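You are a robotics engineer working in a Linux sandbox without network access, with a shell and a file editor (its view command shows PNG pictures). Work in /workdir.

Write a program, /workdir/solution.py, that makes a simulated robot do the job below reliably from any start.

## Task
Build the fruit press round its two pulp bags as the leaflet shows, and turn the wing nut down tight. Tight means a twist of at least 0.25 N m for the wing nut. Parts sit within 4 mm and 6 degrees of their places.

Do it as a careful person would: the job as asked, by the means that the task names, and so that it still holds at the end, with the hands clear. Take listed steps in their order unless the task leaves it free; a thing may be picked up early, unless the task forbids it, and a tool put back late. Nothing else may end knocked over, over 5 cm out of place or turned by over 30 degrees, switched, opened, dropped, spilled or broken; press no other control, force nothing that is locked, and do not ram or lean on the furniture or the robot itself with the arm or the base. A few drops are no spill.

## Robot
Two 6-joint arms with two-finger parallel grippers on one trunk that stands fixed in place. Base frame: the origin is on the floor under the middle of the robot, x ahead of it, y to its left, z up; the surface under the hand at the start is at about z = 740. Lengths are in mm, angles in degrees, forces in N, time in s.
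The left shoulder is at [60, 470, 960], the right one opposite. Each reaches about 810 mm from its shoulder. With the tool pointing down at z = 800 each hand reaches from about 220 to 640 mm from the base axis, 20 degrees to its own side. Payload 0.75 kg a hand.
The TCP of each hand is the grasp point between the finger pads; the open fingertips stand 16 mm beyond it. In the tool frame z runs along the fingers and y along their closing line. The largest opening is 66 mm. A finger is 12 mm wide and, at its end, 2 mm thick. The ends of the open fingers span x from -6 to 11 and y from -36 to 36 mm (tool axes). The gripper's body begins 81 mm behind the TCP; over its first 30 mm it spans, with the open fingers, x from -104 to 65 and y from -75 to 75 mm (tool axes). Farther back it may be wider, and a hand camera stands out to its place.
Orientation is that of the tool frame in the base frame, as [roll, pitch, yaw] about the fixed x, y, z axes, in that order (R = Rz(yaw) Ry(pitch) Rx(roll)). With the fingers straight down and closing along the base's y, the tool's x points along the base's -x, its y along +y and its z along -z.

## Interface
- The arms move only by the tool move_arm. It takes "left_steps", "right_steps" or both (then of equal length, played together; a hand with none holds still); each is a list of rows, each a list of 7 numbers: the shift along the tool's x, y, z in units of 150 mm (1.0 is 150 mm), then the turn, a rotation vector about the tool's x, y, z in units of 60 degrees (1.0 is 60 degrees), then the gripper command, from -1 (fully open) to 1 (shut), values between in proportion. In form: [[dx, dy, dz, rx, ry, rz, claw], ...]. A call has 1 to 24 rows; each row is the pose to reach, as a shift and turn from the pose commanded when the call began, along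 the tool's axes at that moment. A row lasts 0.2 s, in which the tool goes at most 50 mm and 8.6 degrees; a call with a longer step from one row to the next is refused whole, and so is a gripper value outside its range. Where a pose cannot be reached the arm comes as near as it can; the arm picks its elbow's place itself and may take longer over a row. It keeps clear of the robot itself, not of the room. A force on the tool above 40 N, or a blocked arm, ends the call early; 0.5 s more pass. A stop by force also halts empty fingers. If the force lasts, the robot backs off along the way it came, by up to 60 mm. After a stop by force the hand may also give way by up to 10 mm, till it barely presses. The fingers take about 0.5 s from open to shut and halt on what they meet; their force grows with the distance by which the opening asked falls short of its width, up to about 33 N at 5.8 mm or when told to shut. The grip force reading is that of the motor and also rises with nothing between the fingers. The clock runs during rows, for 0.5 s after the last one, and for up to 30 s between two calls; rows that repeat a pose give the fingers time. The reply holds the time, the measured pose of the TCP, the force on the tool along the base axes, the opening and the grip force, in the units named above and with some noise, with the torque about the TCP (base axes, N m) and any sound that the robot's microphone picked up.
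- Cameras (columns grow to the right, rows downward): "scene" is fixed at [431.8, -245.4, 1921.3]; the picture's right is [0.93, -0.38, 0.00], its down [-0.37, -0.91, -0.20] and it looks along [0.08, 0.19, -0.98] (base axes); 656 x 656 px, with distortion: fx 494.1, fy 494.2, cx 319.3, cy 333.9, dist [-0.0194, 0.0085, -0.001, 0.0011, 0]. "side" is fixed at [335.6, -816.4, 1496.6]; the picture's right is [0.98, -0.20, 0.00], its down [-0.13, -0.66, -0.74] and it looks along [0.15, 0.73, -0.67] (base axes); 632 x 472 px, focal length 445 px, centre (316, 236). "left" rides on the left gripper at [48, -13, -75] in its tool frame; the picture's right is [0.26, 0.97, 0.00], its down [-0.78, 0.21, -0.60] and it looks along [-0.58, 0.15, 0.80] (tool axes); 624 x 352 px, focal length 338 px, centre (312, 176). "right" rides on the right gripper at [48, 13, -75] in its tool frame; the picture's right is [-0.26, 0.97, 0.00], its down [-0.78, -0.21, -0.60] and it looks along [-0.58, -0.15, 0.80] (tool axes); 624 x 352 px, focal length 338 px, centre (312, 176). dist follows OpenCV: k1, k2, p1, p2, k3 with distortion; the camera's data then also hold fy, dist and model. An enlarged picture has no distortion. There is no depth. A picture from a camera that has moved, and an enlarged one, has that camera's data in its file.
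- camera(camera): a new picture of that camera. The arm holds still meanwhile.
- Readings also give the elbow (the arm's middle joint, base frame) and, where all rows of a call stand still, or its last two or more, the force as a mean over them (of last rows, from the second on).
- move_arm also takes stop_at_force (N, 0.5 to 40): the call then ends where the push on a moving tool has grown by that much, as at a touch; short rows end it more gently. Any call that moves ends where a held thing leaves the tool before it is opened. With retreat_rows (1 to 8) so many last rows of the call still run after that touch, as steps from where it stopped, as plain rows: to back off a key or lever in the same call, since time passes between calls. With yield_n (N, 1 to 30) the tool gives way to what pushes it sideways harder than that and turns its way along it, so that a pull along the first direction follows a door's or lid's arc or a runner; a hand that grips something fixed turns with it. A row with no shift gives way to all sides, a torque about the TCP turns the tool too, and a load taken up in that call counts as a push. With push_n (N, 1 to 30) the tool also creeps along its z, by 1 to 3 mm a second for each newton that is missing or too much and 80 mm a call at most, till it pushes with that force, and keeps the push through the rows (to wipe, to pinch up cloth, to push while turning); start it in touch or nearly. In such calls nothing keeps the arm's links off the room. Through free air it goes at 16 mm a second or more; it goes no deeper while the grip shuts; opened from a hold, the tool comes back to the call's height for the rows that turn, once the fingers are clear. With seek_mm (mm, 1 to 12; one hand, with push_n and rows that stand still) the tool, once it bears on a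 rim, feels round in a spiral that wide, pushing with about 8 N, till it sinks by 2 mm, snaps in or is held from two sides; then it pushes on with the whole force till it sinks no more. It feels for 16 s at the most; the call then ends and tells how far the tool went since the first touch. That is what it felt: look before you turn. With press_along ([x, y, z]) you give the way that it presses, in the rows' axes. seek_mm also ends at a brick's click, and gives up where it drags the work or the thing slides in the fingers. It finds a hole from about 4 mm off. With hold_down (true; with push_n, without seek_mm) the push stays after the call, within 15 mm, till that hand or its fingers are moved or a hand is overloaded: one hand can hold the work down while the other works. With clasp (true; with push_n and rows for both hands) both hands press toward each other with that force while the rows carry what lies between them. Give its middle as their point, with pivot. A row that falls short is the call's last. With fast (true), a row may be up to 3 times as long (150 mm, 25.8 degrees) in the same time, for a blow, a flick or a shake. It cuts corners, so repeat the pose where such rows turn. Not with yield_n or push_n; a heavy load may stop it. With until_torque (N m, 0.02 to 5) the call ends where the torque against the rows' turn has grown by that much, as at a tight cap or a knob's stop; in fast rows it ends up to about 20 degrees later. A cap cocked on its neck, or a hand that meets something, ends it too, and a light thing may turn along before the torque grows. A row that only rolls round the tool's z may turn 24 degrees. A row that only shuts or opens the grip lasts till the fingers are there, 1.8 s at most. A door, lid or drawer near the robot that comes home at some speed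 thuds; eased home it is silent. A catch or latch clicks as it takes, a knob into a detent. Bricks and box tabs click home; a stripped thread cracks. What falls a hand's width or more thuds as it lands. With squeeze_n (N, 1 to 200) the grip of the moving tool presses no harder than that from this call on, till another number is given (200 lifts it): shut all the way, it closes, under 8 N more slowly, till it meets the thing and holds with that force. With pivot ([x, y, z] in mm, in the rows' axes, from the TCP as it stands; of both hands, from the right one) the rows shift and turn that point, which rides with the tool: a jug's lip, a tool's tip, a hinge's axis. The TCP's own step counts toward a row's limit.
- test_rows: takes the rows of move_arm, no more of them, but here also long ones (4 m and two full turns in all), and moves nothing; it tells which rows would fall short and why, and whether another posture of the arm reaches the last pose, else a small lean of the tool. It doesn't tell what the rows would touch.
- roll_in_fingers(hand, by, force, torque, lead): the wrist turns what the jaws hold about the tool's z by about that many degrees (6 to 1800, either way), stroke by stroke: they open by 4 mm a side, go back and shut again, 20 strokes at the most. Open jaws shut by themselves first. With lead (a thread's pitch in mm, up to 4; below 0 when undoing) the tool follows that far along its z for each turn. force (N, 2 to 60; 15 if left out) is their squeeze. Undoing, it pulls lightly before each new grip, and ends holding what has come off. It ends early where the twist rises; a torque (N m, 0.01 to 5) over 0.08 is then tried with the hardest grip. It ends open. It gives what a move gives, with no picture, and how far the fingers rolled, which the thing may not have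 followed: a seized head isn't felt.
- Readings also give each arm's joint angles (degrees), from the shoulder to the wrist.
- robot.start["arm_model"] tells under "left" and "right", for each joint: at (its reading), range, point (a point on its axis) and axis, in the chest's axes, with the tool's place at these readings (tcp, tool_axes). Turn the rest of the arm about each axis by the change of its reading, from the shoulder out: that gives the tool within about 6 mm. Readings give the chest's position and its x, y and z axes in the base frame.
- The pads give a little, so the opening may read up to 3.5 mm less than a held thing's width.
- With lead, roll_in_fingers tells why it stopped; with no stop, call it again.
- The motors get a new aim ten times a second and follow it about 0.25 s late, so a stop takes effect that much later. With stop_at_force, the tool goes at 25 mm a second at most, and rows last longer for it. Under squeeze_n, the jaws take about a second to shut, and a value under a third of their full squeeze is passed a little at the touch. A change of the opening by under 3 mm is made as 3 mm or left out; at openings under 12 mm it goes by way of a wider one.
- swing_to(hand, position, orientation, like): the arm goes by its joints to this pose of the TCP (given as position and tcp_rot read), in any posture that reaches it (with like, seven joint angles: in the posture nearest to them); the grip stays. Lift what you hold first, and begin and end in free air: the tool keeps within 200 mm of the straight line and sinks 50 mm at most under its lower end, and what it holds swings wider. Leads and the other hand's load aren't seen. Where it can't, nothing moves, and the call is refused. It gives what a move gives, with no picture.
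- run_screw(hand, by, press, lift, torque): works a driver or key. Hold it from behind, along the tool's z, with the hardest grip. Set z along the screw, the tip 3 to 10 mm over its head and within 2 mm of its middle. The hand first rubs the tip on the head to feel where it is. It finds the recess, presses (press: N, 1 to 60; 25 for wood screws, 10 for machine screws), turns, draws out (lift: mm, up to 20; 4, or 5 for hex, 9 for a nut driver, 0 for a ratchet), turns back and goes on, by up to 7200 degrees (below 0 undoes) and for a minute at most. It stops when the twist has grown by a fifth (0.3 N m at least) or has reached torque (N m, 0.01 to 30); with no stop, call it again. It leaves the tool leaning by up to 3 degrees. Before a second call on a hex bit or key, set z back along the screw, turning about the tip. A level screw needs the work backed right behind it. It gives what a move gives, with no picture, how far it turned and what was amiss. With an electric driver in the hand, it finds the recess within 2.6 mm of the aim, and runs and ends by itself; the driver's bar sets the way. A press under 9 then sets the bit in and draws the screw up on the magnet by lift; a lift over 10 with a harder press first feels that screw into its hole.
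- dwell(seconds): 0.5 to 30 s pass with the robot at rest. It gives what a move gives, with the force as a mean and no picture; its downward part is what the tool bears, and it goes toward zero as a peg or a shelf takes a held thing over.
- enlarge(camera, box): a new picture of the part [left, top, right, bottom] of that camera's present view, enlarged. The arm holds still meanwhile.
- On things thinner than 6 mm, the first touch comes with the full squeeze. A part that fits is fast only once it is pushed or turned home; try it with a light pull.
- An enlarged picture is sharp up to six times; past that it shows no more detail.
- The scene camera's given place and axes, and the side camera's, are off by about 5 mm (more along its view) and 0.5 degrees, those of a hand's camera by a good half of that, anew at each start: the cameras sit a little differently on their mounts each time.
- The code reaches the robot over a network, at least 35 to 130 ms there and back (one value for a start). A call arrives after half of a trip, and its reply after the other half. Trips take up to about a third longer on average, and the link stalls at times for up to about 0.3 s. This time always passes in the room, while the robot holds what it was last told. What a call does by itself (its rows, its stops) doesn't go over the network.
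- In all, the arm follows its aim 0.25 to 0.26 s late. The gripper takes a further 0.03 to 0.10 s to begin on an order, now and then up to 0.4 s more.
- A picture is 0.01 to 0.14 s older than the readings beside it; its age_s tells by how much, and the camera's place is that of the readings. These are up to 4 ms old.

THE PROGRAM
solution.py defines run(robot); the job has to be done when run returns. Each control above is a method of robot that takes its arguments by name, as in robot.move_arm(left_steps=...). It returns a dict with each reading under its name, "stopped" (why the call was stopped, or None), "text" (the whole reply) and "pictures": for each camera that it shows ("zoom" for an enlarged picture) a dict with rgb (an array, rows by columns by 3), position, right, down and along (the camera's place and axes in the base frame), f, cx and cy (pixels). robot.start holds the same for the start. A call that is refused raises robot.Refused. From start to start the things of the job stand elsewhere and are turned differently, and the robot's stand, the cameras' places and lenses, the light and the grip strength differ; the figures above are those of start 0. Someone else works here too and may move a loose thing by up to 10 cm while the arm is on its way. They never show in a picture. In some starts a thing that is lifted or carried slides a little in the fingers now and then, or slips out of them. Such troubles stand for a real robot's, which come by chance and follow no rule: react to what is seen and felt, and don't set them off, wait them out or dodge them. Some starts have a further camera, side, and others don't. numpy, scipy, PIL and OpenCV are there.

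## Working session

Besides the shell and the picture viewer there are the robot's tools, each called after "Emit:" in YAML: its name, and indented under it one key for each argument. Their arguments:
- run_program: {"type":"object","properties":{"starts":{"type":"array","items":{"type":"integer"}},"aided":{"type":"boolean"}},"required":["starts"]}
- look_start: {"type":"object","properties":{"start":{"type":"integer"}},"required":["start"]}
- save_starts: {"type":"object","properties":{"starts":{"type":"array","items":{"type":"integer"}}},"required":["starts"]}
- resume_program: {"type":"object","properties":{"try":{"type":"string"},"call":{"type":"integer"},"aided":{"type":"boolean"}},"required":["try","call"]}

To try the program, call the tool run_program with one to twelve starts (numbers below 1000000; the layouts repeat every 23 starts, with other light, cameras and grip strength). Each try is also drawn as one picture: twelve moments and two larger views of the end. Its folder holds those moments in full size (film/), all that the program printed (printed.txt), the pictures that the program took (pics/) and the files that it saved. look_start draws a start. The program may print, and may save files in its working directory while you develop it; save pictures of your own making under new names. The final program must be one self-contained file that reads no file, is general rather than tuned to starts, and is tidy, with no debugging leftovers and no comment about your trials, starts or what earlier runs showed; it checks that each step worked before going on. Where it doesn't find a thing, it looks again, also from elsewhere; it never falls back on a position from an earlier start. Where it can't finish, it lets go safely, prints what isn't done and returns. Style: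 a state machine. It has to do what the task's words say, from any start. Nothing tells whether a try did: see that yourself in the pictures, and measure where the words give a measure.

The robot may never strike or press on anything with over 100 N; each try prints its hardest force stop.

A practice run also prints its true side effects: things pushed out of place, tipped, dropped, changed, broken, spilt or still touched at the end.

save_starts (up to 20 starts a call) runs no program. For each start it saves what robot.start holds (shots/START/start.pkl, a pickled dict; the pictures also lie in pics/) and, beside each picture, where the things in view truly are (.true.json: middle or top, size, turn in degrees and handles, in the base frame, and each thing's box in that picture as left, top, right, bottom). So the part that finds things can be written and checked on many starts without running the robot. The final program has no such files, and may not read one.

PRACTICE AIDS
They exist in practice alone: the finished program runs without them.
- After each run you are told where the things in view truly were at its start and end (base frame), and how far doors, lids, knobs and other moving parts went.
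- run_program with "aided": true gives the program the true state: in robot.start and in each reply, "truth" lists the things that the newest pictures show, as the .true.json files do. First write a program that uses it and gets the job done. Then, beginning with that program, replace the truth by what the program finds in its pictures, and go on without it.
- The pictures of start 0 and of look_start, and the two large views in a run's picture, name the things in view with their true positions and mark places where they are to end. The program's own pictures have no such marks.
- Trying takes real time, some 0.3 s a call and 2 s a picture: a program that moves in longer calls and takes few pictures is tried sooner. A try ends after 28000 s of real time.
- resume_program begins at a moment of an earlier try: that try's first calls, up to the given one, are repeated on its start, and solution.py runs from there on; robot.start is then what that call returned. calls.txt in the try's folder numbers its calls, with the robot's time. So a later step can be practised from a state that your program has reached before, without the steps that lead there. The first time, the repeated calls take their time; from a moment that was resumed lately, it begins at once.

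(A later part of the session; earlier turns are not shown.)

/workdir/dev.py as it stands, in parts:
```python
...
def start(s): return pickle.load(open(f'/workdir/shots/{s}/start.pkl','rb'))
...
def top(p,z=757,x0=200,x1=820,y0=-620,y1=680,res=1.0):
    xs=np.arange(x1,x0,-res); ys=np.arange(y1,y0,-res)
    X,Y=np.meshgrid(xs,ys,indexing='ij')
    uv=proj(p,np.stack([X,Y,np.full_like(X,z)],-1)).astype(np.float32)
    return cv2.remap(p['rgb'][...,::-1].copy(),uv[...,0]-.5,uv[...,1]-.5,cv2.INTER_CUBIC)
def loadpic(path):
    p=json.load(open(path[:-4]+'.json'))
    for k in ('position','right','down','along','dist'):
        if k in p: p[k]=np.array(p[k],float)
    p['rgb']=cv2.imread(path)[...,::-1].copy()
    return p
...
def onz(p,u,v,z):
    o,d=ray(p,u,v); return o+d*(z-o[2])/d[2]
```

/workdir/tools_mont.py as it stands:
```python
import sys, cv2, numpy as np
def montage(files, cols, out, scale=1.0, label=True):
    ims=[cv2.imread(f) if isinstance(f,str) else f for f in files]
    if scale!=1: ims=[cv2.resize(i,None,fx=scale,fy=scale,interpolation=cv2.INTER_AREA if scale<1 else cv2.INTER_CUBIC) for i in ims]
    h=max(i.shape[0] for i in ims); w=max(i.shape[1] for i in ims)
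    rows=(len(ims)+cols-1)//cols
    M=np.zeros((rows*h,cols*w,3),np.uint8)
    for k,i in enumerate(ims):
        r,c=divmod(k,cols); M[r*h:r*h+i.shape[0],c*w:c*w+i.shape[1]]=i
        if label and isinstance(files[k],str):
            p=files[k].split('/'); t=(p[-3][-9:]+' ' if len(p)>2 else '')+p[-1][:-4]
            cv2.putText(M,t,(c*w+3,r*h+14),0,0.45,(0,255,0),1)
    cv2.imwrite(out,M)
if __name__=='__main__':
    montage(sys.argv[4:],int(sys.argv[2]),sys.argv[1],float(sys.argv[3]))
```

Emit:
run_program:
  starts: [0,23]

```text
start 0: the program ran to its end; ended at 105 s after 102 calls; force stops 0; side effects: none; picture: runs/005_start0/film.png
truly, at the start (base frame, mm): spindle sleeve middle [355.0, -175.0, 792.0], turned -90.0 degrees; stave middle [629.0, 164.0, 757.0], turned -179.0 degrees; stave middle [310.0, 35.0, 812.0], turned -79.0 degrees; stave middle [580.0, 480.0, 745.0], turned -64.0 degrees; stave middle [464.0, 298.0, 757.0], turned -128.0 degrees; stave middle [334.0, -96.0, 757.0], turned 175.0 degrees; stave middle [645.0, 406.0, 752.0], turned -169.0 degrees; stave middle [528.0, 158.0, 781.0], turned 128.0 degrees; stave middle [440.0, 332.0, 767.0], turned 64.0 degrees; stave middle [444.0, 386.0, 757.0], turned 144.0 degrees; stave middle [542.0, 394.0, 757.0], turned -85.0 degrees; top hoop middle [362.0, 214.0, 761.0], turned 9.0 degrees; pulp bag middle [626.0, -212.0, 795.0], turned 55.0 degrees; half-round board middle [308.0, -404.0, 763.0], turned 39.0 degrees; press block middle [275.0, -220.0, 751.0], turned -74.0 degrees; pulp bag middle [590.0, -428.0, 795.0], turned -102.0 degrees
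truly, at the end (base frame, mm): spindle sleeve middle [355.0, -175.0, 792.0], turned -90.0 degrees; stave middle [629.0, 164.0, 757.0], turned -179.0 degrees; stave middle [310.0, 35.0, 812.0], turned -79.0 degrees; stave middle [580.0, 480.0, 745.0], turned -64.0 degrees; stave middle [464.0, 298.0, 757.0], turned -128.0 degrees; stave middle [334.0, -96.0, 757.0], turned 175.0 degrees; stave middle [645.0, 406.0, 752.0], turned -169.0 degrees; stave middle [528.0, 158.0, 781.0], turned 128.0 degrees; stave middle [440.0, 332.0, 767.0], turned 64.0 degrees; stave middle [444.0, 386.0, 757.0], turned 144.0 degrees; stave middle [542.0, 394.0, 757.0], turned -85.0 degrees; top hoop middle [362.0, 214.0, 761.0], turned 9.0 degrees; pulp bag middle [626.0, -212.0, 795.0], turned 55.0 degrees; half-round board middle [308.0, -404.0, 763.0], turned 39.0 degrees; press block middle [275.0, -220.0, 751.0], turned -74.0 degrees; pulp bag middle [590.0, -428.0, 795.0], turned -102.0 degrees
  1.5 -1.1  0.2  0.9  0.2] [ -2.6  -2.6 -11.3] [-7.2, 10.4, -2.6] 49.2
22
right [34. 18. 70. 35. 72. 78.] [-0.2 -0.3  2.4 -0.3 -0.1 -1.1] [ -4.   -6.3 -13.5] [-7.4, -5.0, -2.7] 56.3
right [ 30.  10. 105.  79.  29. 102.] [-0.   1.7  0.1 -0.3  0.4 -0.4] [ -0.2   0.9 -16.6] [8.5, 4.0, -0.7] 59.2
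right [ 49.  13.  83.  13.  27. 116.] [ 0.  -0.1  1.5  0.5  0.1  0.1] [ -4.   -2.8 -11.3] [-5.6, -6.8, -2.0] 61.5
right [26. 13. 96. 79. 47. 73.] [ 0.   0.6 -0.4 -1.  -0.5  0.4] [ 2.1 -0.  -4.5] [1.1, 1.8, 3.1] 63.4
right [41. 25. 69. 22. 82. 18.] [-0.4  0.4  0.9  0.2 -0.2 -0.1] [-0.2 -3.3 -7.8] [-7.9, -7.7, -3.0] 67.0
right [49. 13. 92. 20. 46. 62.] [-0.1  1.6  0.4  0.1  0.2 -0.3] [ -1.3  -1.4 -16.9] [6.9, 8.0, -0.3] 68.9
right [ 39.  11.  87.  33.  36. 115.] [-0.2  1.9  0.8  0.1  0.6 -0.7] [  0.4  -0.9 -26.6] [0.3, 0.6, -2.8] 71.4
right [ 36.   6. 100.  46.  30.  73.] [ 0.1  2.  -0.1 -0.3  0.3  0.2] [  1.4   2.  -17.7] [7.0, 5.3, 0.3] 72.8
right [ 55.   4. 103.  27.  33.  49.] [-0.1  1.5  0.3  0.6 -0.2 -0.3] [  0.6   0.5 -14.4] [4.4, 6.3, -1.7] 74.9
right [  6.  17. 116.  78.  73. -10.] [ 0.3  0.4  0.3 -0.1 -0.8 -0.5] [-0.9  1.1 -5.8] [1.5, 0.6, 2.1] 77.4
right [22. 18. 88. 62. 60. 58.] [-0.3  0.5  1.1  0.3  0.5 -0.7] [-2.9 -2.9 -9.4] [-6.7, -3.6, -0.9] 79.0
right [ 33.  34.  47.  30.  73. 111.] [-0.1 -0.2  2.2  0.4 -0.7 -0.7] [ -2.5  -1.6 -10.6] [-10.9, -7.1, -4.9] 80.5
right [ 49.   4. 113.  85.  15.  44.] [-0.3  1.8 -0.3 -0.5  0.7  0.1] [  1.6   1.1 -14.4] [6.2, 5.6, -1.2] 82.9
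right [ 22.   1. 118.  94.  46.  59.] [-0.4  1.  -0.3 -1.5  0.   0.9] [ 2.1 -1.6 -9.1] [7.0, 2.6, -0.5] 84.8
right [ 24.  18.  84.  56.  50. 108.] [-0.4  0.   1.3  0.7 -0.1 -0.5] [-1.4 -4.2 -7.5] [-7.2, -3.1, -1.5] 86.1
right [42. 32. 52. 28. 92. 42.] [-0.1  0.5  1.  -0.1 -0.3  0.2] [ -0.3  -1.3 -10. ] [-10.6, -8.8, -4.2] 89.6
right [ 63.  37.  51. -34. 109. -14.] [-0.1  0.6  0.3  0.7 -0.3  0.3] [-0.5  0.6 -7.3] [-2.9, -5.3, -0.8] 92.7
right [ 57.  34.  62. -18.  94.   1.] [ 0.2  1.9  0.4 -0.4 -0.1  0.1] [ -1.   -1.9 -17.3] [7.1, 11.3, 0.1] 94.0
right [ 41.  33.  56.  -7.  98. -47.] [ 0.1  1.8  1.8 -0.3 -0.9  0.4] [ -2.6  -2.2 -23.7] [0.8, 0.4, -3.6] 95.7
right [ 54.   3. 116. -70.  36. -62.] [ 0.1  1.7 -0.1  0.2  0.6  0.4] [  0.1  -0.3 -12.8] [4.6, 6.0, -1.6] 99.1
right [ 53.   4. 107. -42.  42. -58.] [ 0.4  0.7  1.1 -0.6 -0.2  0. ] [ -3.3  -1.  -12.2] [-2.8, -3.7, -3.1] 100.8
right [ 29.  36.  40.  -1.  93. -79.] [ 0.   0.2  1.2 -0.6 -0.3  0.2] [-0.1 -2.9 -8.5] [-12.1, -6.9, -5.3] 102.8

start 23: the program ran to its end; ended at 110 s after 102 calls; force stops 0; side effects: none; picture: runs/005_start23/film.png
truly, at the start (base frame, mm): spindle sleeve middle [355.0, -175.0, 792.0], turned -90.0 degrees; stave middle [629.0, 164.0, 757.0], turned -179.0 degrees; stave middle [310.0, 35.0, 812.0], turned -79.0 degrees; stave middle [580.0, 480.0, 745.0], turned -64.0 degrees; stave middle [464.0, 298.0, 757.0], turned -128.0 degrees; stave middle [334.0, -96.0, 757.0], turned 175.0 degrees; stave middle [645.0, 406.0, 752.0], turned -169.0 degrees; stave middle [528.0, 158.0, 781.0], turned 128.0 degrees; stave middle [440.0, 332.0, 767.0], turned 64.0 degrees; stave middle [444.0, 386.0, 757.0], turned 144.0 degrees; stave middle [542.0, 394.0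, 757.0], turned -85.0 degrees; top hoop middle [362.0, 214.0, 761.0], turned 9.0 degrees; pulp bag middle [626.0, -212.0, 795.0], turned 55.0 degrees; half-round board middle [308.0, -404.0, 763.0], turned 39.0 degrees; press block middle [275.0, -220.0, 751.0], turned -74.0 degrees; pulp bag middle [590.0, -428.0, 795.0], turned -102.0 degrees
truly, at the end (base frame, mm): spindle sleeve middle [355.0, -175.0, 792.0], turned -90.0 degrees; stave middle [629.0, 164.0, 757.0], turned -179.0 degrees; stave middle [310.0, 35.0, 812.0], turned -79.0 degrees; stave middle [580.0, 480.0, 745.0], turned -64.0 degrees; stave middle [464.0, 298.0, 757.0], turned -128.0 degrees; stave middle [334.0, -96.0, 757.0], turned 175.0 degrees; stave middle [645.0, 406.0, 752.0], turned -169.0 degrees; stave middle [528.0, 158.0, 781.0], turned 128.0 degrees; stave middle [440.0, 332.0, 767.0], turned 64.0 degrees; stave middle [444.0, 386.0, 757.0], turned 144.0 degrees; stave middle [542.0, 394.0, 757.0], turned -85.0 degrees; top hoop middle [362.0, 214.0, 761.0], turned 9.0 degrees; pulp bag middle [626.0, -212.0, 795.0], turned 55.0 degrees; half-round board middle [308.0, -404.0, 763.0], turned 39.0 degrees; press block middle [275.0, -220.0, 751.0], turned -74.0 degrees; pulp bag middle [590.0, -428.0, 795.0], turned -102.0 degrees
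0.2  2.2  0.6 -0.8 -0.1] [ -2.6  -1.1 -11.3] [-7.3, 12.2, -4.0] 51.0
22
right [34. 18. 70. 35. 72. 78.] [-0.2 -0.   1.6 -0.3  0.2 -0.7] [ -2.9  -4.8 -10.8] [-7.0, -4.8, -2.5] 58.5
right [ 30.  10. 105.  79.  29. 102.] [-0.   1.9  0.1 -0.1  0.2 -0.7] [  0.4   0.8 -18.1] [8.6, 5.4, -2.8] 61.5
right [ 49.  13.  83.  13.  27. 116.] [-0.1  0.4  0.7  0.5  0.5 -0.3] [ -1.7  -1.4 -10.8] [-4.8, -5.4, -3.1] 63.9
right [26. 13. 96. 79. 47. 73.] [ 0.1  1.   0.1 -0.6 -0.7 -0.1] [  2.2   0.2 -10.8] [4.0, 2.9, 0.7] 65.8
right [41. 25. 69. 22. 82. 18.] [-0.1  0.4  0.5 -0.1  0.1  0.6] [-1.2 -2.  -6.6] [-7.4, -7.5, -3.4] 69.5
right [49. 13. 92. 20. 46. 62.] [-0.1  1.7  0.2  0.   0.2 -0.3] [ -0.3  -1.  -16.9] [6.8, 7.6, 0.1] 71.5
right [ 39.  11.  87.  33.  36. 115.] [ 0.2  1.9  1.  -0.3  0.  -0.1] [ -1.2   1.5 -26.7] [0.4, -0.2, -4.0] 74.2
right [ 36.   6. 100.  46.  30.  73.] [ 0.1  2.  -0.1  0.1  0.1 -0.2] [  1.4   2.4 -17.4] [7.9, 4.8, 0.6] 75.8
right [ 55.   4. 103.  27.  33.  49.] [-0.1  1.7 -0.1  0.5  0.1 -0. ] [  1.5   1.5 -14. ] [5.9, 7.5, -0.4] 78.0
right [  6.  17. 116.  78.  73. -10.] [ 0.1  0.2 -0.2 -0.7 -0.3  0.3] [-0.5  0.2 -2.6] [2.0, -0.1, 2.3] 80.6
right [22. 18. 88. 62. 60. 58.] [-0.2  0.3  1.   0.1  0.4 -0.2] [-3.4 -2.  -8.4] [-6.6, -2.7, -0.4] 82.5
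right [ 33.  34.  47.  30.  73. 111.] [-0.   0.4  1.   0.4 -0.1 -0.5] [-2.2  0.1 -9.9] [-10.7, -5.7, -3.8] 84.1
right [ 49.   4. 113.  85.  15.  44.] [-0.1  1.7 -0.2 -0.7  0.4  0.5] [  0.4   1.4 -14.1] [5.5, 7.2, -2.2] 86.7
right [ 22.   1. 118.  94.  46.  59.] [ 0.1  1.3 -0.1 -0.6 -0.7 -0.2] [  2.7   0.5 -12. ] [7.3, 3.1, -0.7] 88.4
right [ 24.  18.  84.  56.  50. 108.] [-0.1  0.3  1.1  0.6 -0.5 -0.6] [-0.5 -1.8 -9.3] [-6.9, -3.2, -2.3] 89.8
right [42. 32. 52. 28. 92. 42.] [-0.2  0.5  0.7  0.1 -0.   0.1] [-0.1 -1.5 -8.3] [-9.7, -7.7, -3.7] 93.3
right [ 63.  37.  51. -34. 109. -14.] [-0.   0.7  0.3  0.5  0.   0.1] [-1.6  0.2 -8.2] [-5.5, -11.9, -4.1] 96.5
right [ 57.  34.  62. -18.  94.   1.] [ 0.1  2.6 -0.8 -0.3  0.7 -0.3] [  0.6  -0.5 -17.7] [7.5, 11.9, 1.2] 97.8
right [ 41.  33.  56.  -7.  98. -47.] [ 0.2  1.9  1.3 -0.4 -0.7  0.6] [ -2.2  -0.7 -22.3] [0.4, 0.1, -4.6] 99.6
right [ 54.   3. 116. -70.  36. -62.] [-0.3  1.6 -0.1  0.1  0.4  0.7] [  1.9  -2.1 -12.8] [4.0, 6.3, -1.7] 103.2
right [ 53.   4. 107. -42.  42. -58.] [ 0.3  0.8  0.9 -0.2  0.1 -0.3] [ -3.1  -1.6 -11.8] [-2.9, -3.2, -3.1] 104.9
right [ 29.  36.  40.  -1.  93. -79.] [ 0.   0.5  1.  -0.7 -0.4  0.2] [ 0.7 -2.5 -9.9] [-11.7, -6.9, -5.0] 107.1
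```

```bash
cd /workdir; ls runs runs/005*; cat runs/005*/printed.txt
```

```text
runs:
003_start0
004_start0
005_start0
005_start23

runs/005_start0:
calls.txt
film
film.png
log.pkl
pics
printed.txt
solution.py

runs/005_start23:
calls.txt
film
film.png
log.pkl
pics
printed.txt
solution.py
22
left [ 58.  30.  55.  -3.  60. 115.] [0.4 0.3 1.2 0.2 0.3 0. ] [ -6.    0.6 -13.2] [-5.4, 8.6, -2.9] 9.6
left [ 28.  25.  71.  62.  42. 112.] [-0.2  2.7 -1.  -1.3  0.5  0.4] [  7.1  -0.9 -24.9] [10.7, -5.7, 1.5] 12.2
left [28. 19. 88. 77. 45. 85.] [-0.   2.2 -0.7 -1.2 -0.4  0.9] [  5.6  -0.9 -19.6] [9.7, -4.5, -1.1] 13.3
left [ 29.  54.  19.  37.  76. 142.] [-0.2  0.7  2.1  0.  -0.1 -0.2] [  0.2   1.6 -21.2] [-6.7, 3.7, -2.2] 15.2
left [28. 45. 28. 40. 90. 90.] [ 0.   1.4  2.1 -0.2 -1.  -0.6] [  3.1  -0.4 -25.3] [16.3, -8.7, 2.5] 17.3
left [29. 32. 51. 42. 87. 47.] [-0.2  2.8 -1.  -0.5  0.8  0.5] [  5.7   1.  -21.5] [15.0, -7.6, 2.5] 19.0
left [32. 54. 13. 46. 95. 93.] [-0.3 -0.9  5.9 -0.2 -1.7 -2.1] [  3.1   1.4 -21.8] [9.1, -5.2, 0.8] 20.9
left [25. 51. 36. 66. 88. 50.] [-0.1  2.6 -0.9 -0.8  0.2  0.4] [  4.2   0.7 -24.4] [17.5, -7.6, -0.9] 22.4
left [45. 11. 93. 45. 34. 73.] [-0.1  1.8 -0.1 -0.   0.6 -0.2] [  0.3  -1.3 -17.2] [6.5, -7.2, 0.2] 24.3
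left [52. 22. 79. 25. 40. 59.] [-0.1  0.6  0.5 -0.1  0.3  0.5] [-0.2  2.6 -9.9] [-6.1, 7.9, -1.8] 26.0
left [42. 21. 70. 24. 85. 34.] [-0.2  1.5  0.7  0.2 -0.3  0.2] [  0.9   0.5 -16. ] [-2.2, 1.5, -4.0] 27.6
left [61. 22. 77. -6. 75. 29.] [ 0.2  0.6 -0.   0.4  0.1  0. ] [-2.6 -0.6 -5.6] [2.1, -3.0, 2.3] 29.3
left [ 51.   2. 106.  14.  44.  40.] [-0.1  1.8 -0.6 -0.3  0.6 -0.2] [  1.6  -0.1 -11.8] [5.1, -6.6, 0.3] 31.2
left [ 42.   3. 104.  36.  27.  81.] [ 0.   0.9  0.4 -0.6  0.8 -0. ] [ -2.9   0.9 -12.3] [-5.3, 2.2, -0.4] 33.6
left [36. 34. 49. 40. 78. 85.] [ 0.   0.3  1.1 -0.6 -0.7  0. ] [  0.9   0.9 -10.6] [-9.7, 6.4, -4.0] 35.1
left [ 52.   8. 101.  43.  30.  52.] [ 0.   1.4 -0.  -0.8  0.6  0.7] [ -0.8   0.5 -15.1] [5.8, -8.2, 0.0] 36.9
left [ 41.   5. 114.  76.  22.  47.] [ 0.1  1.9 -0.2 -0.4  0.1  0.2] [  0.1  -1.4 -15.5] [5.9, -5.1, -0.6] 38.8
left [21. 24. 92. 71. 70.  2.] [ 0.   0.6  0.7  0.1 -0.2  0.1] [-2.3  0.4 -8.5] [-6.9, 2.8, 0.9] 41.0
left [16. 29. 90. 95. 62. 58.] [-0.1  0.5  0.5 -0.7  0.3 -0.2] [-2.4  1.2 -8.8] [-4.7, 2.5, 0.6] 43.4
left [ 27.  11. 111.  92.  38.  33.] [-0.2  1.8 -0.4 -0.4  0.6  0.6] [  1.2  -0.2 -13.5] [8.4, -3.6, -3.1] 45.1
left [31. 15. 86. 47. 45. 98.] [-0.1  0.2  1.   0.1 -0.1 -0.1] [-2.   1.9 -8.5] [-6.5, 3.7, -1.1] 46.5
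left [ 59.  46.  22.  -4.  80. 102.] [ 0.3  1.5 -1.1  0.2  0.9  0.2] [ -2.6  -2.6 -11.3] [-7.2, 10.4, -2.6] 49.2
22
right [34. 18. 70. 35. 72. 78.] [-0.2 -0.3  2.4 -0.3 -0.1 -1.1] [ -4.   -6.3 -13.5] [-7.4, -5.0, -2.7] 56.3
right [ 30.  10. 105.  79.  29. 102.] [-0.   1.7  0.1 -0.3  0.4 -0.4] [ -0.2   0.9 -16.6] [8.5, 4.0, -0.7] 59.2
right [ 49.  13.  83.  13.  27. 116.] [ 0.  -0.1  1.5  0.5  0.1  0.1] [ -4.   -2.8 -11.3] [-5.6, -6.8, -2.0] 61.5
right [26. 13. 96. 79. 47. 73.] [ 0.   0.6 -0.4 -1.  -0.5  0.4] [ 2.1 -0.  -4.5] [1.1, 1.8, 3.1] 63.4
right [41. 25. 69. 22. 82. 18.] [-0.4  0.4  0.9  0.2 -0.2 -0.1] [-0.2 -3.3 -7.8] [-7.9, -7.7, -3.0] 67.0
right [49. 13. 92. 20. 46. 62.] [-0.1  1.6  0.4  0.1  0.2 -0.3] [ -1.3  -1.4 -16.9] [6.9, 8.0, -0.3] 68.9
right [ 39.  11.  87.  33.  36. 115.] [-0.2  1.9  0.8  0.1  0.6 -0.7] [  0.4  -0.9 -26.6] [0.3, 0.6, -2.8] 71.4
right [ 36.   6. 100.  46.  30.  73.] [ 0.1  2.  -0.1 -0.3  0.3  0.2] [  1.4   2.  -17.7] [7.0, 5.3, 0.3] 72.8
right [ 55.   4. 103.  27.  33.  49.] [-0.1  1.5  0.3  0.6 -0.2 -0.3] [  0.6   0.5 -14.4] [4.4, 6.3, -1.7] 74.9
right [  6.  17. 116.  78.  73. -10.] [ 0.3  0.4  0.3 -0.1 -0.8 -0.5] [-0.9  1.1 -5.8] [1.5, 0.6, 2.1] 77.4
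right [22. 18. 88. 62. 60. 58.] [-0.3  0.5  1.1  0.3  0.5 -0.7] [-2.9 -2.9 -9.4] [-6.7, -3.6, -0.9] 79.0
right [ 33.  34.  47.  30.  73. 111.] [-0.1 -0.2  2.2  0.4 -0.7 -0.7] [ -2.5  -1.6 -10.6] [-10.9, -7.1, -4.9] 80.5
right [ 49.   4. 113.  85.  15.  44.] [-0.3  1.8 -0.3 -0.5  0.7  0.1] [  1.6   1.1 -14.4] [6.2, 5.6, -1.2] 82.9
right [ 22.   1. 118.  94.  46.  59.] [-0.4  1.  -0.3 -1.5  0.   0.9] [ 2.1 -1.6 -9.1] [7.0, 2.6, -0.5] 84.8
right [ 24.  18.  84.  56.  50. 108.] [-0.4  0.   1.3  0.7 -0.1 -0.5] [-1.4 -4.2 -7.5] [-7.2, -3.1, -1.5] 86.1
right [42. 32. 52. 28. 92. 42.] [-0.1  0.5  1.  -0.1 -0.3  0.2] [ -0.3  -1.3 -10. ] [-10.6, -8.8, -4.2] 89.6
right [ 63.  37.  51. -34. 109. -14.] [-0.1  0.6  0.3  0.7 -0.3  0.3] [-0.5  0.6 -7.3] [-2.9, -5.3, -0.8] 92.7
right [ 57.  34.  62. -18.  94.   1.] [ 0.2  1.9  0.4 -0.4 -0.1  0.1] [ -1.   -1.9 -17.3] [7.1, 11.3, 0.1] 94.0
right [ 41.  33.  56.  -7.  98. -47.] [ 0.1  1.8  1.8 -0.3 -0.9  0.4] [ -2.6  -2.2 -23.7] [0.8, 0.4, -3.6] 95.7
right [ 54.   3. 116. -70.  36. -62.] [ 0.1  1.7 -0.1  0.2  0.6  0.4] [  0.1  -0.3 -12.8] [4.6, 6.0, -1.6] 99.1
right [ 53.   4. 107. -42.  42. -58.] [ 0.4  0.7  1.1 -0.6 -0.2  0. ] [ -3.3  -1.  -12.2] [-2.8, -3.7, -3.1] 100.8
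right [ 29.  36.  40.  -1.  93. -79.] [ 0.   0.2  1.2 -0.6 -0.3  0.2] [-0.1 -2.9 -8.5] [-12.1, -6.9, -5.3] 102.8
22
left [ 58.  30.  55.  -3.  60. 115.] [ 0.3  0.8  0.4  0.1  0.7 -0.4] [ -3.9  -0.1 -13.2] [-5.7, 8.7, -3.3] 10.3
left [ 28.  25.  71.  62.  42. 112.] [ 0.   2.5 -0.5 -1.   0.2  0.4] [  5.   -2.1 -24.8] [11.7, -5.8, 0.6] 13.0
left [28. 19. 88. 77. 45. 85.] [-0.   2.  -0.2 -0.6 -0.4  0.1] [  4.1  -0.9 -20.1] [10.1, -5.9, -1.9] 14.2
left [ 29.  54.  19.  37.  76. 142.] [-0.2  0.5  1.7  0.3 -0.4 -0.6] [  1.    1.2 -15.1] [5.1, -0.9, 2.3] 16.4
left [28. 45. 28. 40. 90. 90.] [-0.1  2.2  0.7 -0.3 -0.8 -0.1] [  5.5  -0.9 -25.6] [16.1, -8.9, 2.3] 18.6
left [29. 32. 51. 42. 87. 47.] [-0.1  2.3 -0.  -0.2  0.1  0.2] [  3.9  -0.1 -21.3] [13.3, -7.2, 4.0] 20.3
left [32. 54. 13. 46. 95. 93.] [ 0.   0.1  2.5 -0.4 -0.3 -0.5] [  1.2   1.2 -15.1] [-5.5, 2.7, -1.1] 21.9
left [25. 51. 36. 66. 88. 50.] [-0.1  2.2 -0.7 -1.   0.   0.4] [  3.6   0.4 -21.2] [14.7, -6.7, 0.1] 23.4
left [45. 11. 93. 45. 34. 73.] [-0.2  2.1 -0.6  0.3  0.9 -0.4] [  1.5  -3.  -16.6] [6.0, -6.4, 0.0] 25.4
left [52. 22. 79. 25. 40. 59.] [-0.1  0.5  0.6  0.1  0.4  0.2] [-1.1  2.7 -9.4] [-5.4, 7.5, -1.4] 27.1
left [42. 21. 70. 24. 85. 34.] [-0.1  1.4  0.9 -0.1 -0.5  0.2] [  0.7   0.3 -16.4] [-2.1, 2.2, -3.8] 28.9
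left [61. 22. 77. -6. 75. 29.] [ 0.2  0.5 -0.   0.4  0.3  0.1] [-3.1 -0.3 -4.1] [1.8, -3.8, 3.5] 30.7
left [ 51.   2. 106.  14.  44.  40.] [ 0.1  1.8 -0.5 -0.4  0.7 -0. ] [  0.1   0.  -12.8] [5.9, -6.3, -0.8] 32.7
left [ 42.   3. 104.  36.  27.  81.] [ 0.1  0.8  0.9  0.1  0.  -0.4] [ -3.    0.8 -13.9] [-2.6, 1.3, -1.5] 35.4
left [36. 34. 49. 40. 78. 85.] [-0.1  0.5  1.  -0.4 -0.3 -0.3] [  1.2   1.7 -10.9] [-9.2, 7.2, -3.1] 37.0
left [ 52.   8. 101.  43.  30.  52.] [-0.1  1.9 -0.3 -0.2  0.7  0.1] [  0.2  -1.2 -16.8] [6.1, -8.0, -1.4] 38.7
left [ 41.   5. 114.  76.  22.  47.] [ 0.1  1.8  0.2  0.4  0.2 -0.7] [ -1.4  -1.  -16.2] [6.1, -5.9, -2.1] 40.5
left [21. 24. 92. 71. 70.  2.] [-0.2  0.1  1.1 -0.1 -0.4  0.2] [-2.3  2.5 -7.4] [-6.8, 2.9, 0.4] 42.6
left [16. 29. 90. 95. 62. 58.] [ 0.2  0.4  0.7 -0.6  0.3 -0. ] [-5.2 -0.9 -9. ] [-7.4, 2.7, 0.8] 45.2
left [ 27.  11. 111.  92.  38.  33.] [-0.3  1.8 -0.3 -0.3  0.6  0.5] [  2.1   0.7 -14.5] [7.1, -3.3, -3.1] 46.9
left [31. 15. 86. 47. 45. 98.] [-0.3  0.4  1.1  0.7 -0.2 -0.8] [-1.   2.4 -9.7] [-6.6, 3.8, -1.6] 48.5
left [ 59.  46.  22.  -4.  80. 102.] [ 0.1 -0.2  2.2  0.6 -0.8 -0.1] [ -2.6  -1.1 -11.3] [-7.3, 12.2, -4.0] 51.0
22
right [34. 18. 70. 35. 72. 78.] [-0.2 -0.   1.6 -0.3  0.2 -0.7] [ -2.9  -4.8 -10.8] [-7.0, -4.8, -2.5] 58.5
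right [ 30.  10. 105.  79.  29. 102.] [-0.   1.9  0.1 -0.1  0.2 -0.7] [  0.4   0.8 -18.1] [8.6, 5.4, -2.8] 61.5
right [ 49.  13.  83.  13.  27. 116.] [-0.1  0.4  0.7  0.5  0.5 -0.3] [ -1.7  -1.4 -10.8] [-4.8, -5.4, -3.1] 63.9
right [26. 13. 96. 79. 47. 73.] [ 0.1  1.   0.1 -0.6 -0.7 -0.1] [  2.2   0.2 -10.8] [4.0, 2.9, 0.7] 65.8
right [41. 25. 69. 22. 82. 18.] [-0.1  0.4  0.5 -0.1  0.1  0.6] [-1.2 -2.  -6.6] [-7.4, -7.5, -3.4] 69.5
right [49. 13. 92. 20. 46. 62.] [-0.1  1.7  0.2  0.   0.2 -0.3] [ -0.3  -1.  -16.9] [6.8, 7.6, 0.1] 71.5
right [ 39.  11.  87.  33.  36. 115.] [ 0.2  1.9  1.  -0.3  0.  -0.1] [ -1.2   1.5 -26.7] [0.4, -0.2, -4.0] 74.2
right [ 36.   6. 100.  46.  30.  73.] [ 0.1  2.  -0.1  0.1  0.1 -0.2] [  1.4   2.4 -17.4] [7.9, 4.8, 0.6] 75.8
right [ 55.   4. 103.  27.  33.  49.] [-0.1  1.7 -0.1  0.5  0.1 -0. ] [  1.5   1.5 -14. ] [5.9, 7.5, -0.4] 78.0
right [  6.  17. 116.  78.  73. -10.] [ 0.1  0.2 -0.2 -0.7 -0.3  0.3] [-0.5  0.2 -2.6] [2.0, -0.1, 2.3] 80.6
right [22. 18. 88. 62. 60. 58.] [-0.2  0.3  1.   0.1  0.4 -0.2] [-3.4 -2.  -8.4] [-6.6, -2.7, -0.4] 82.5
right [ 33.  34.  47.  30.  73. 111.] [-0.   0.4  1.   0.4 -0.1 -0.5] [-2.2  0.1 -9.9] [-10.7, -5.7, -3.8] 84.1
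right [ 49.   4. 113.  85.  15.  44.] [-0.1  1.7 -0.2 -0.7  0.4  0.5] [  0.4   1.4 -14.1] [5.5, 7.2, -2.2] 86.7
right [ 22.   1. 118.  94.  46.  59.] [ 0.1  1.3 -0.1 -0.6 -0.7 -0.2] [  2.7   0.5 -12. ] [7.3, 3.1, -0.7] 88.4
right [ 24.  18.  84.  56.  50. 108.] [-0.1  0.3  1.1  0.6 -0.5 -0.6] [-0.5 -1.8 -9.3] [-6.9, -3.2, -2.3] 89.8
right [42. 32. 52. 28. 92. 42.] [-0.2  0.5  0.7  0.1 -0.   0.1] [-0.1 -1.5 -8.3] [-9.7, -7.7, -3.7] 93.3
right [ 63.  37.  51. -34. 109. -14.] [-0.   0.7  0.3  0.5  0.   0.1] [-1.6  0.2 -8.2] [-5.5, -11.9, -4.1] 96.5
right [ 57.  34.  62. -18.  94.   1.] [ 0.1  2.6 -0.8 -0.3  0.7 -0.3] [  0.6  -0.5 -17.7] [7.5, 11.9, 1.2] 97.8
right [ 41.  33.  56.  -7.  98. -47.] [ 0.2  1.9  1.3 -0.4 -0.7  0.6] [ -2.2  -0.7 -22.3] [0.4, 0.1, -4.6] 99.6
right [ 54.   3. 116. -70.  36. -62.] [-0.3  1.6 -0.1  0.1  0.4  0.7] [  1.9  -2.1 -12.8] [4.0, 6.3, -1.7] 103.2
right [ 53.   4. 107. -42.  42. -58.] [ 0.3  0.8  0.9 -0.2  0.1 -0.3] [ -3.1  -1.6 -11.8] [-2.9, -3.2, -3.1] 104.9
right [ 29.  36.  40.  -1.  93. -79.] [ 0.   0.5  1.  -0.7 -0.4  0.2] [ 0.7 -2.5 -9.9] [-11.7, -6.9, -5.0] 107.1
```

```bash
cd /workdir; ls -l --time-style=full-iso runs/005_start0/ runs/005_start23/ | grep -E "log|solution|film.png" | awk '{print $7,$9}'; P=runs/005_start0/pics; python3 tools_mont.py tmp/a.png 3 1 $(ls $P/*_left.png | sed -n '2p;4p;6p;9p;12p;19p') $(ls $P/*_right.png | sed -n '2p;9p;20p')
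```

```text
00:00:00.000000000 film.png
16:41:44.052436762 log.pkl
16:38:43.467450816 solution.py
00:00:00.000000000 film.png
16:41:47.648436601 log.pkl
16:38:42.281266054 solution.py
```

View /workdir/tmp/a.png

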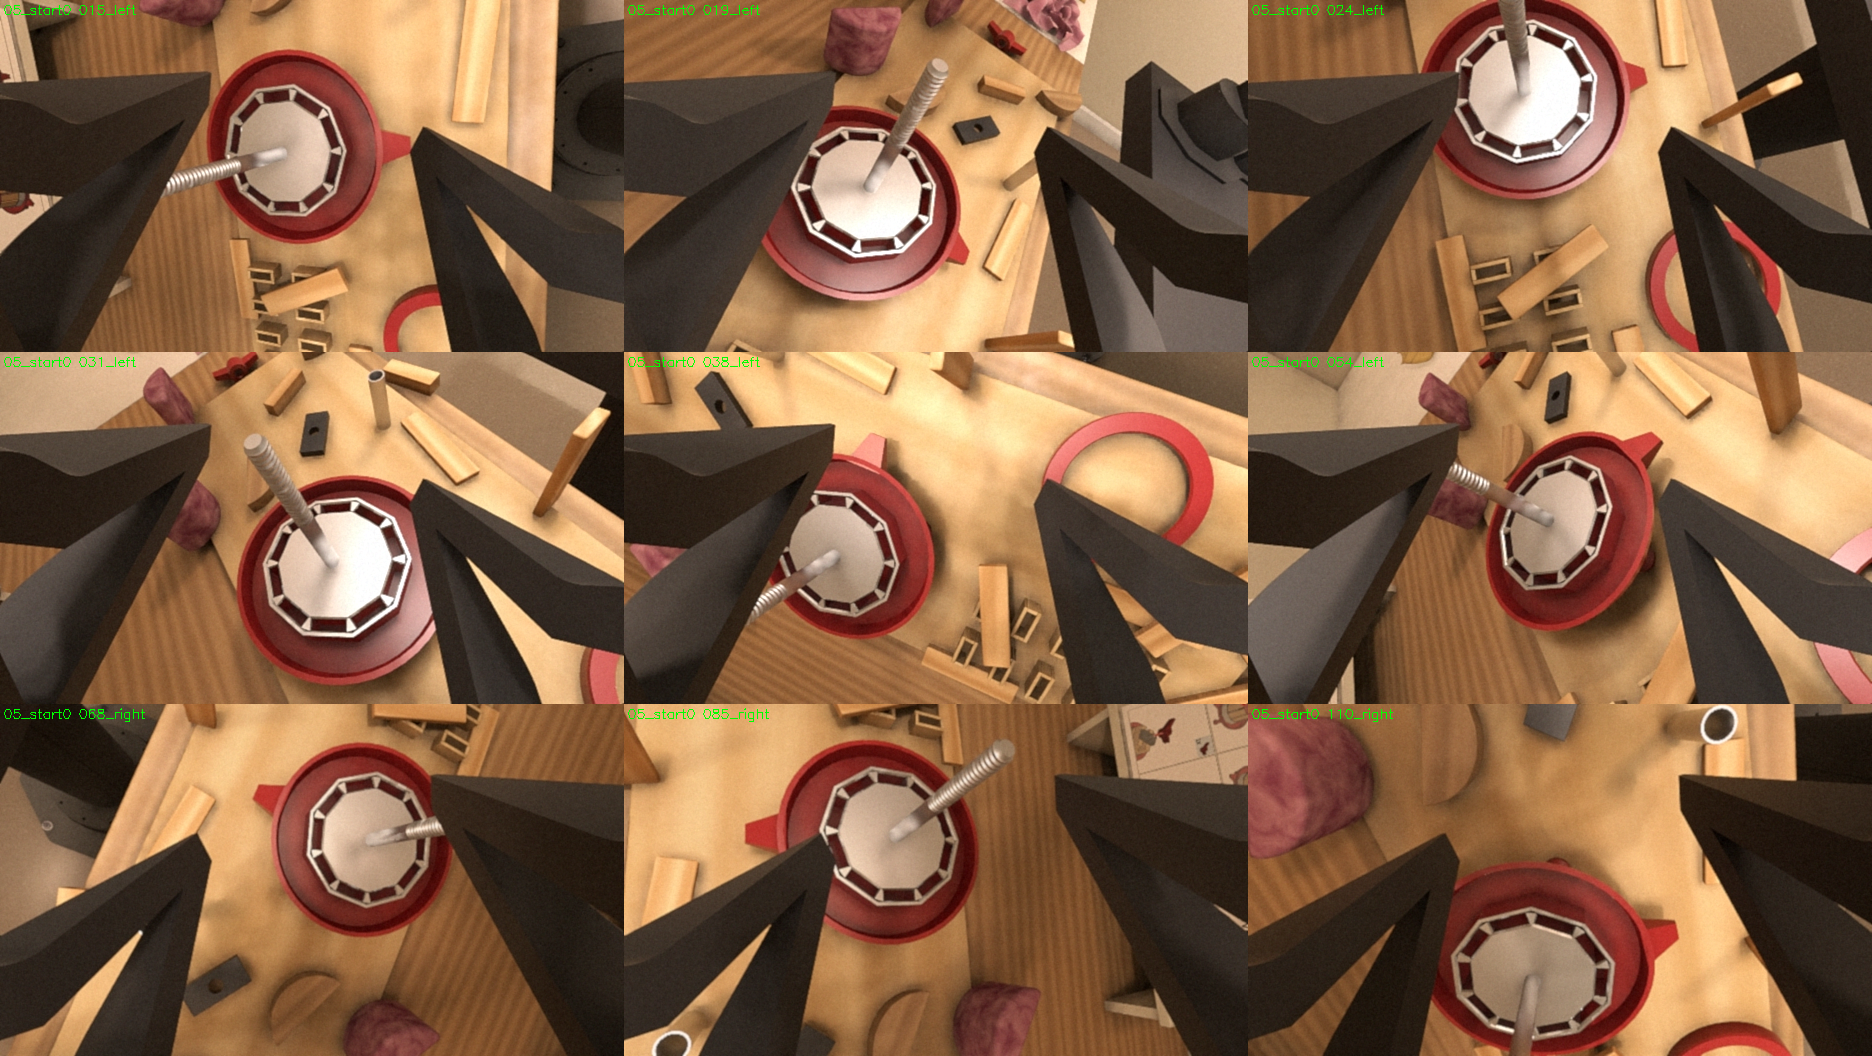

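```bash
cd /workdir
python3 - <<'E'
from dev import *
P='runs/005_start0/pics/'
import os; print(sorted(f for f in os.listdir(P) if 'zoom.png' in f))
p=loadpic(P+'003_zoom.png')
c=onz(p,328,328,826); print(c)
im=top(p,z=826,x0=395,x1=645,y0=-150,y1=100,res=0.25)
p=loadpic(P+'009_zoom.png'); b=cv2.resize(p['rgb'][40:472,100:560,::-1],None,fx=2,fy=2,interpolation=cv2.INTER_CUBIC)
montage([im,b],2,'tmp/a.png')
E
```

```text
['003_zoom.png', '004_zoom.png', '005_zoom.png', '006_zoom.png', '007_zoom.png', '008_zoom.png', '009_zoom.png', '010_zoom.png', '011_zoom.png', '012_zoom.png']
[518.84503145 -31.35318179 826.        ]
```

View /workdir/tmp/a.png

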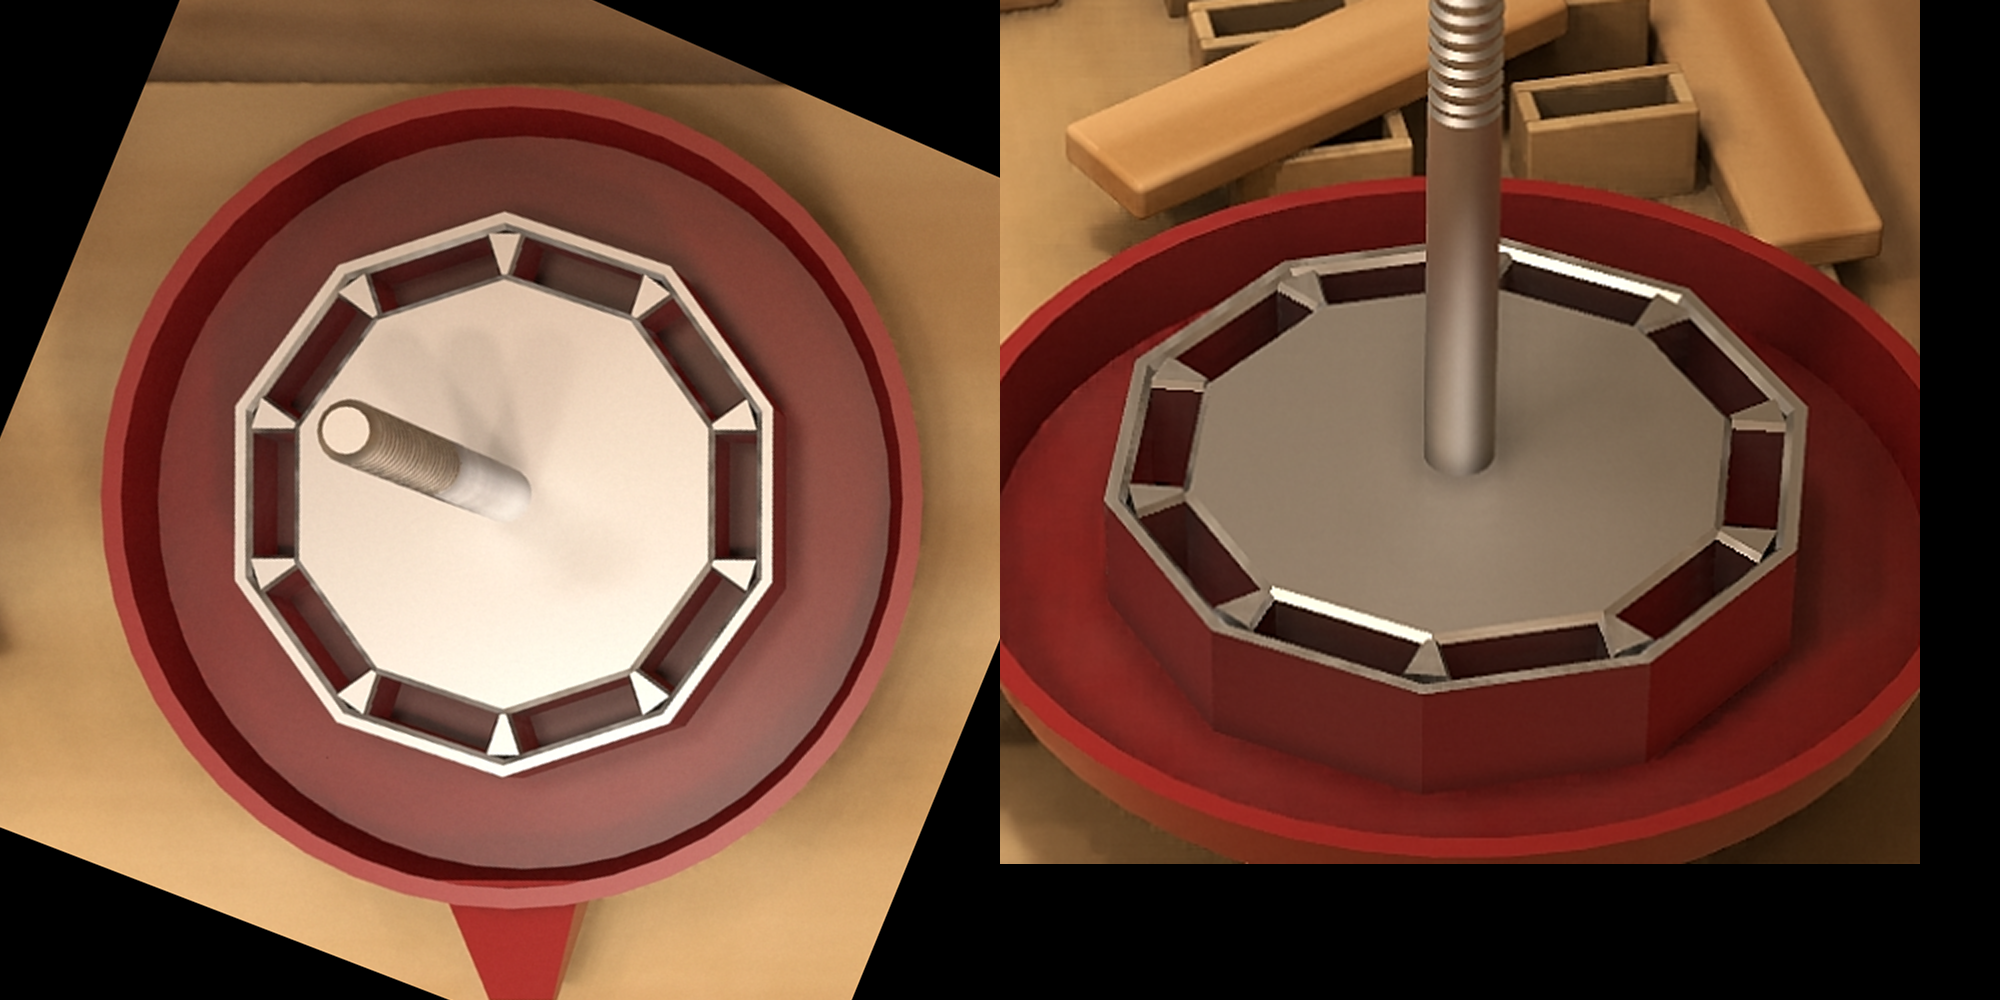

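```bash
cd /workdir; python3 - <<'E'
from dev import *
P='runs/005_start0/pics/'
a=top(loadpic(P+'004_zoom.png'),z=776,x0=480,x1=680,y0=90,y1=340,res=0.25)
b=cv2.resize(loadpic(P+'010_zoom.png')['rgb'][:,:,::-1],None,fx=1.5,fy=1.5,interpolation=cv2.INTER_CUBIC)
montage([a,b],2,'tmp/a.png')
for n,box in (('005',(0,0)),('006',0),('007',0),('008',0)): pass
p=start(0)['pictures']['scene']
im=top(p,z=752,x0=200,x1=820,y0=-620,y1=680,res=1.0)
g=cv2.GaussianBlur(im.astype(np.float32),(0,0),1).sum(2)
def edges(prof,off):
    d=np.abs(np.diff(prof)); k=[i for i in range(2,len(d)-2) if d[i]==d[max(0,i-6):i+7].max() and d[i]>4]; return [(off-i-.5,round(float(d[i]))) for i in k]
print('x at y=-340..-320',edges(g[:,1000:1020].mean(1),820))
print('y at x=470..490',edges(g[330:350].mean(0),680))
print('y at x=365',edges(g[450:460].mean(0),680))
E
```

```text
x at y=-340..-320 [(817.5, 5), (801.5, 5), (790.5, 10), (767.5, 5), (744.5, 9), (728.5, 6), (716.5, 10), (694.5, 5), (679.5, 6), (664.5, 7), (645.5, 8), (635.5, 44), (513.5, 4), (498.5, 4), (463.5, 17), (429.5, 4), (355.5, 5), (306.5, 37), (291.5, 15), (277.5, 8), (267.5, 53), (253.5, 12)]
y at x=470..490 [(567.5, 29), (440.5, 14), (418.5, 10), (406.5, 30), (396.5, 7), (337.5, 15), (318.5, 8), (307.5, 29), (283.5, 4), (239.5, 32), (174.5, 4), (158.5, 21), (146.5, 9), (128.5, 16), (116.5, 5), (107.5, 4), (82.5, 30), (70.5, 17), (48.5, 24), (29.5, 55), (4.5, 11), (-28.5, 10), (-49.5, 57), (-70.5, 26), (-98.5, 10), (-108.5, 14), (-126.5, 5), (-455.5, 56), (-471.5, 8), (-488.5, 9), (-502.5, 6)]
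y at x=365 [(567.5, 28), (406.5, 40), (309.5, 72), (294.5, 32), (264.5, 48), (172.5, 5), (161.5, 28), (138.5, 33), (126.5, 6), (114.5, 7), (65.5, 5), (-22.5, 6), (-31.5, 4), (-153.5, 5), (-166.5, 16), (-176.5, 14), (-187.5, 20), (-215.5, 4), (-372.5, 4), (-380.5, 5), (-399.5, 5), (-407.5, 4), (-455.5, 30)]
```

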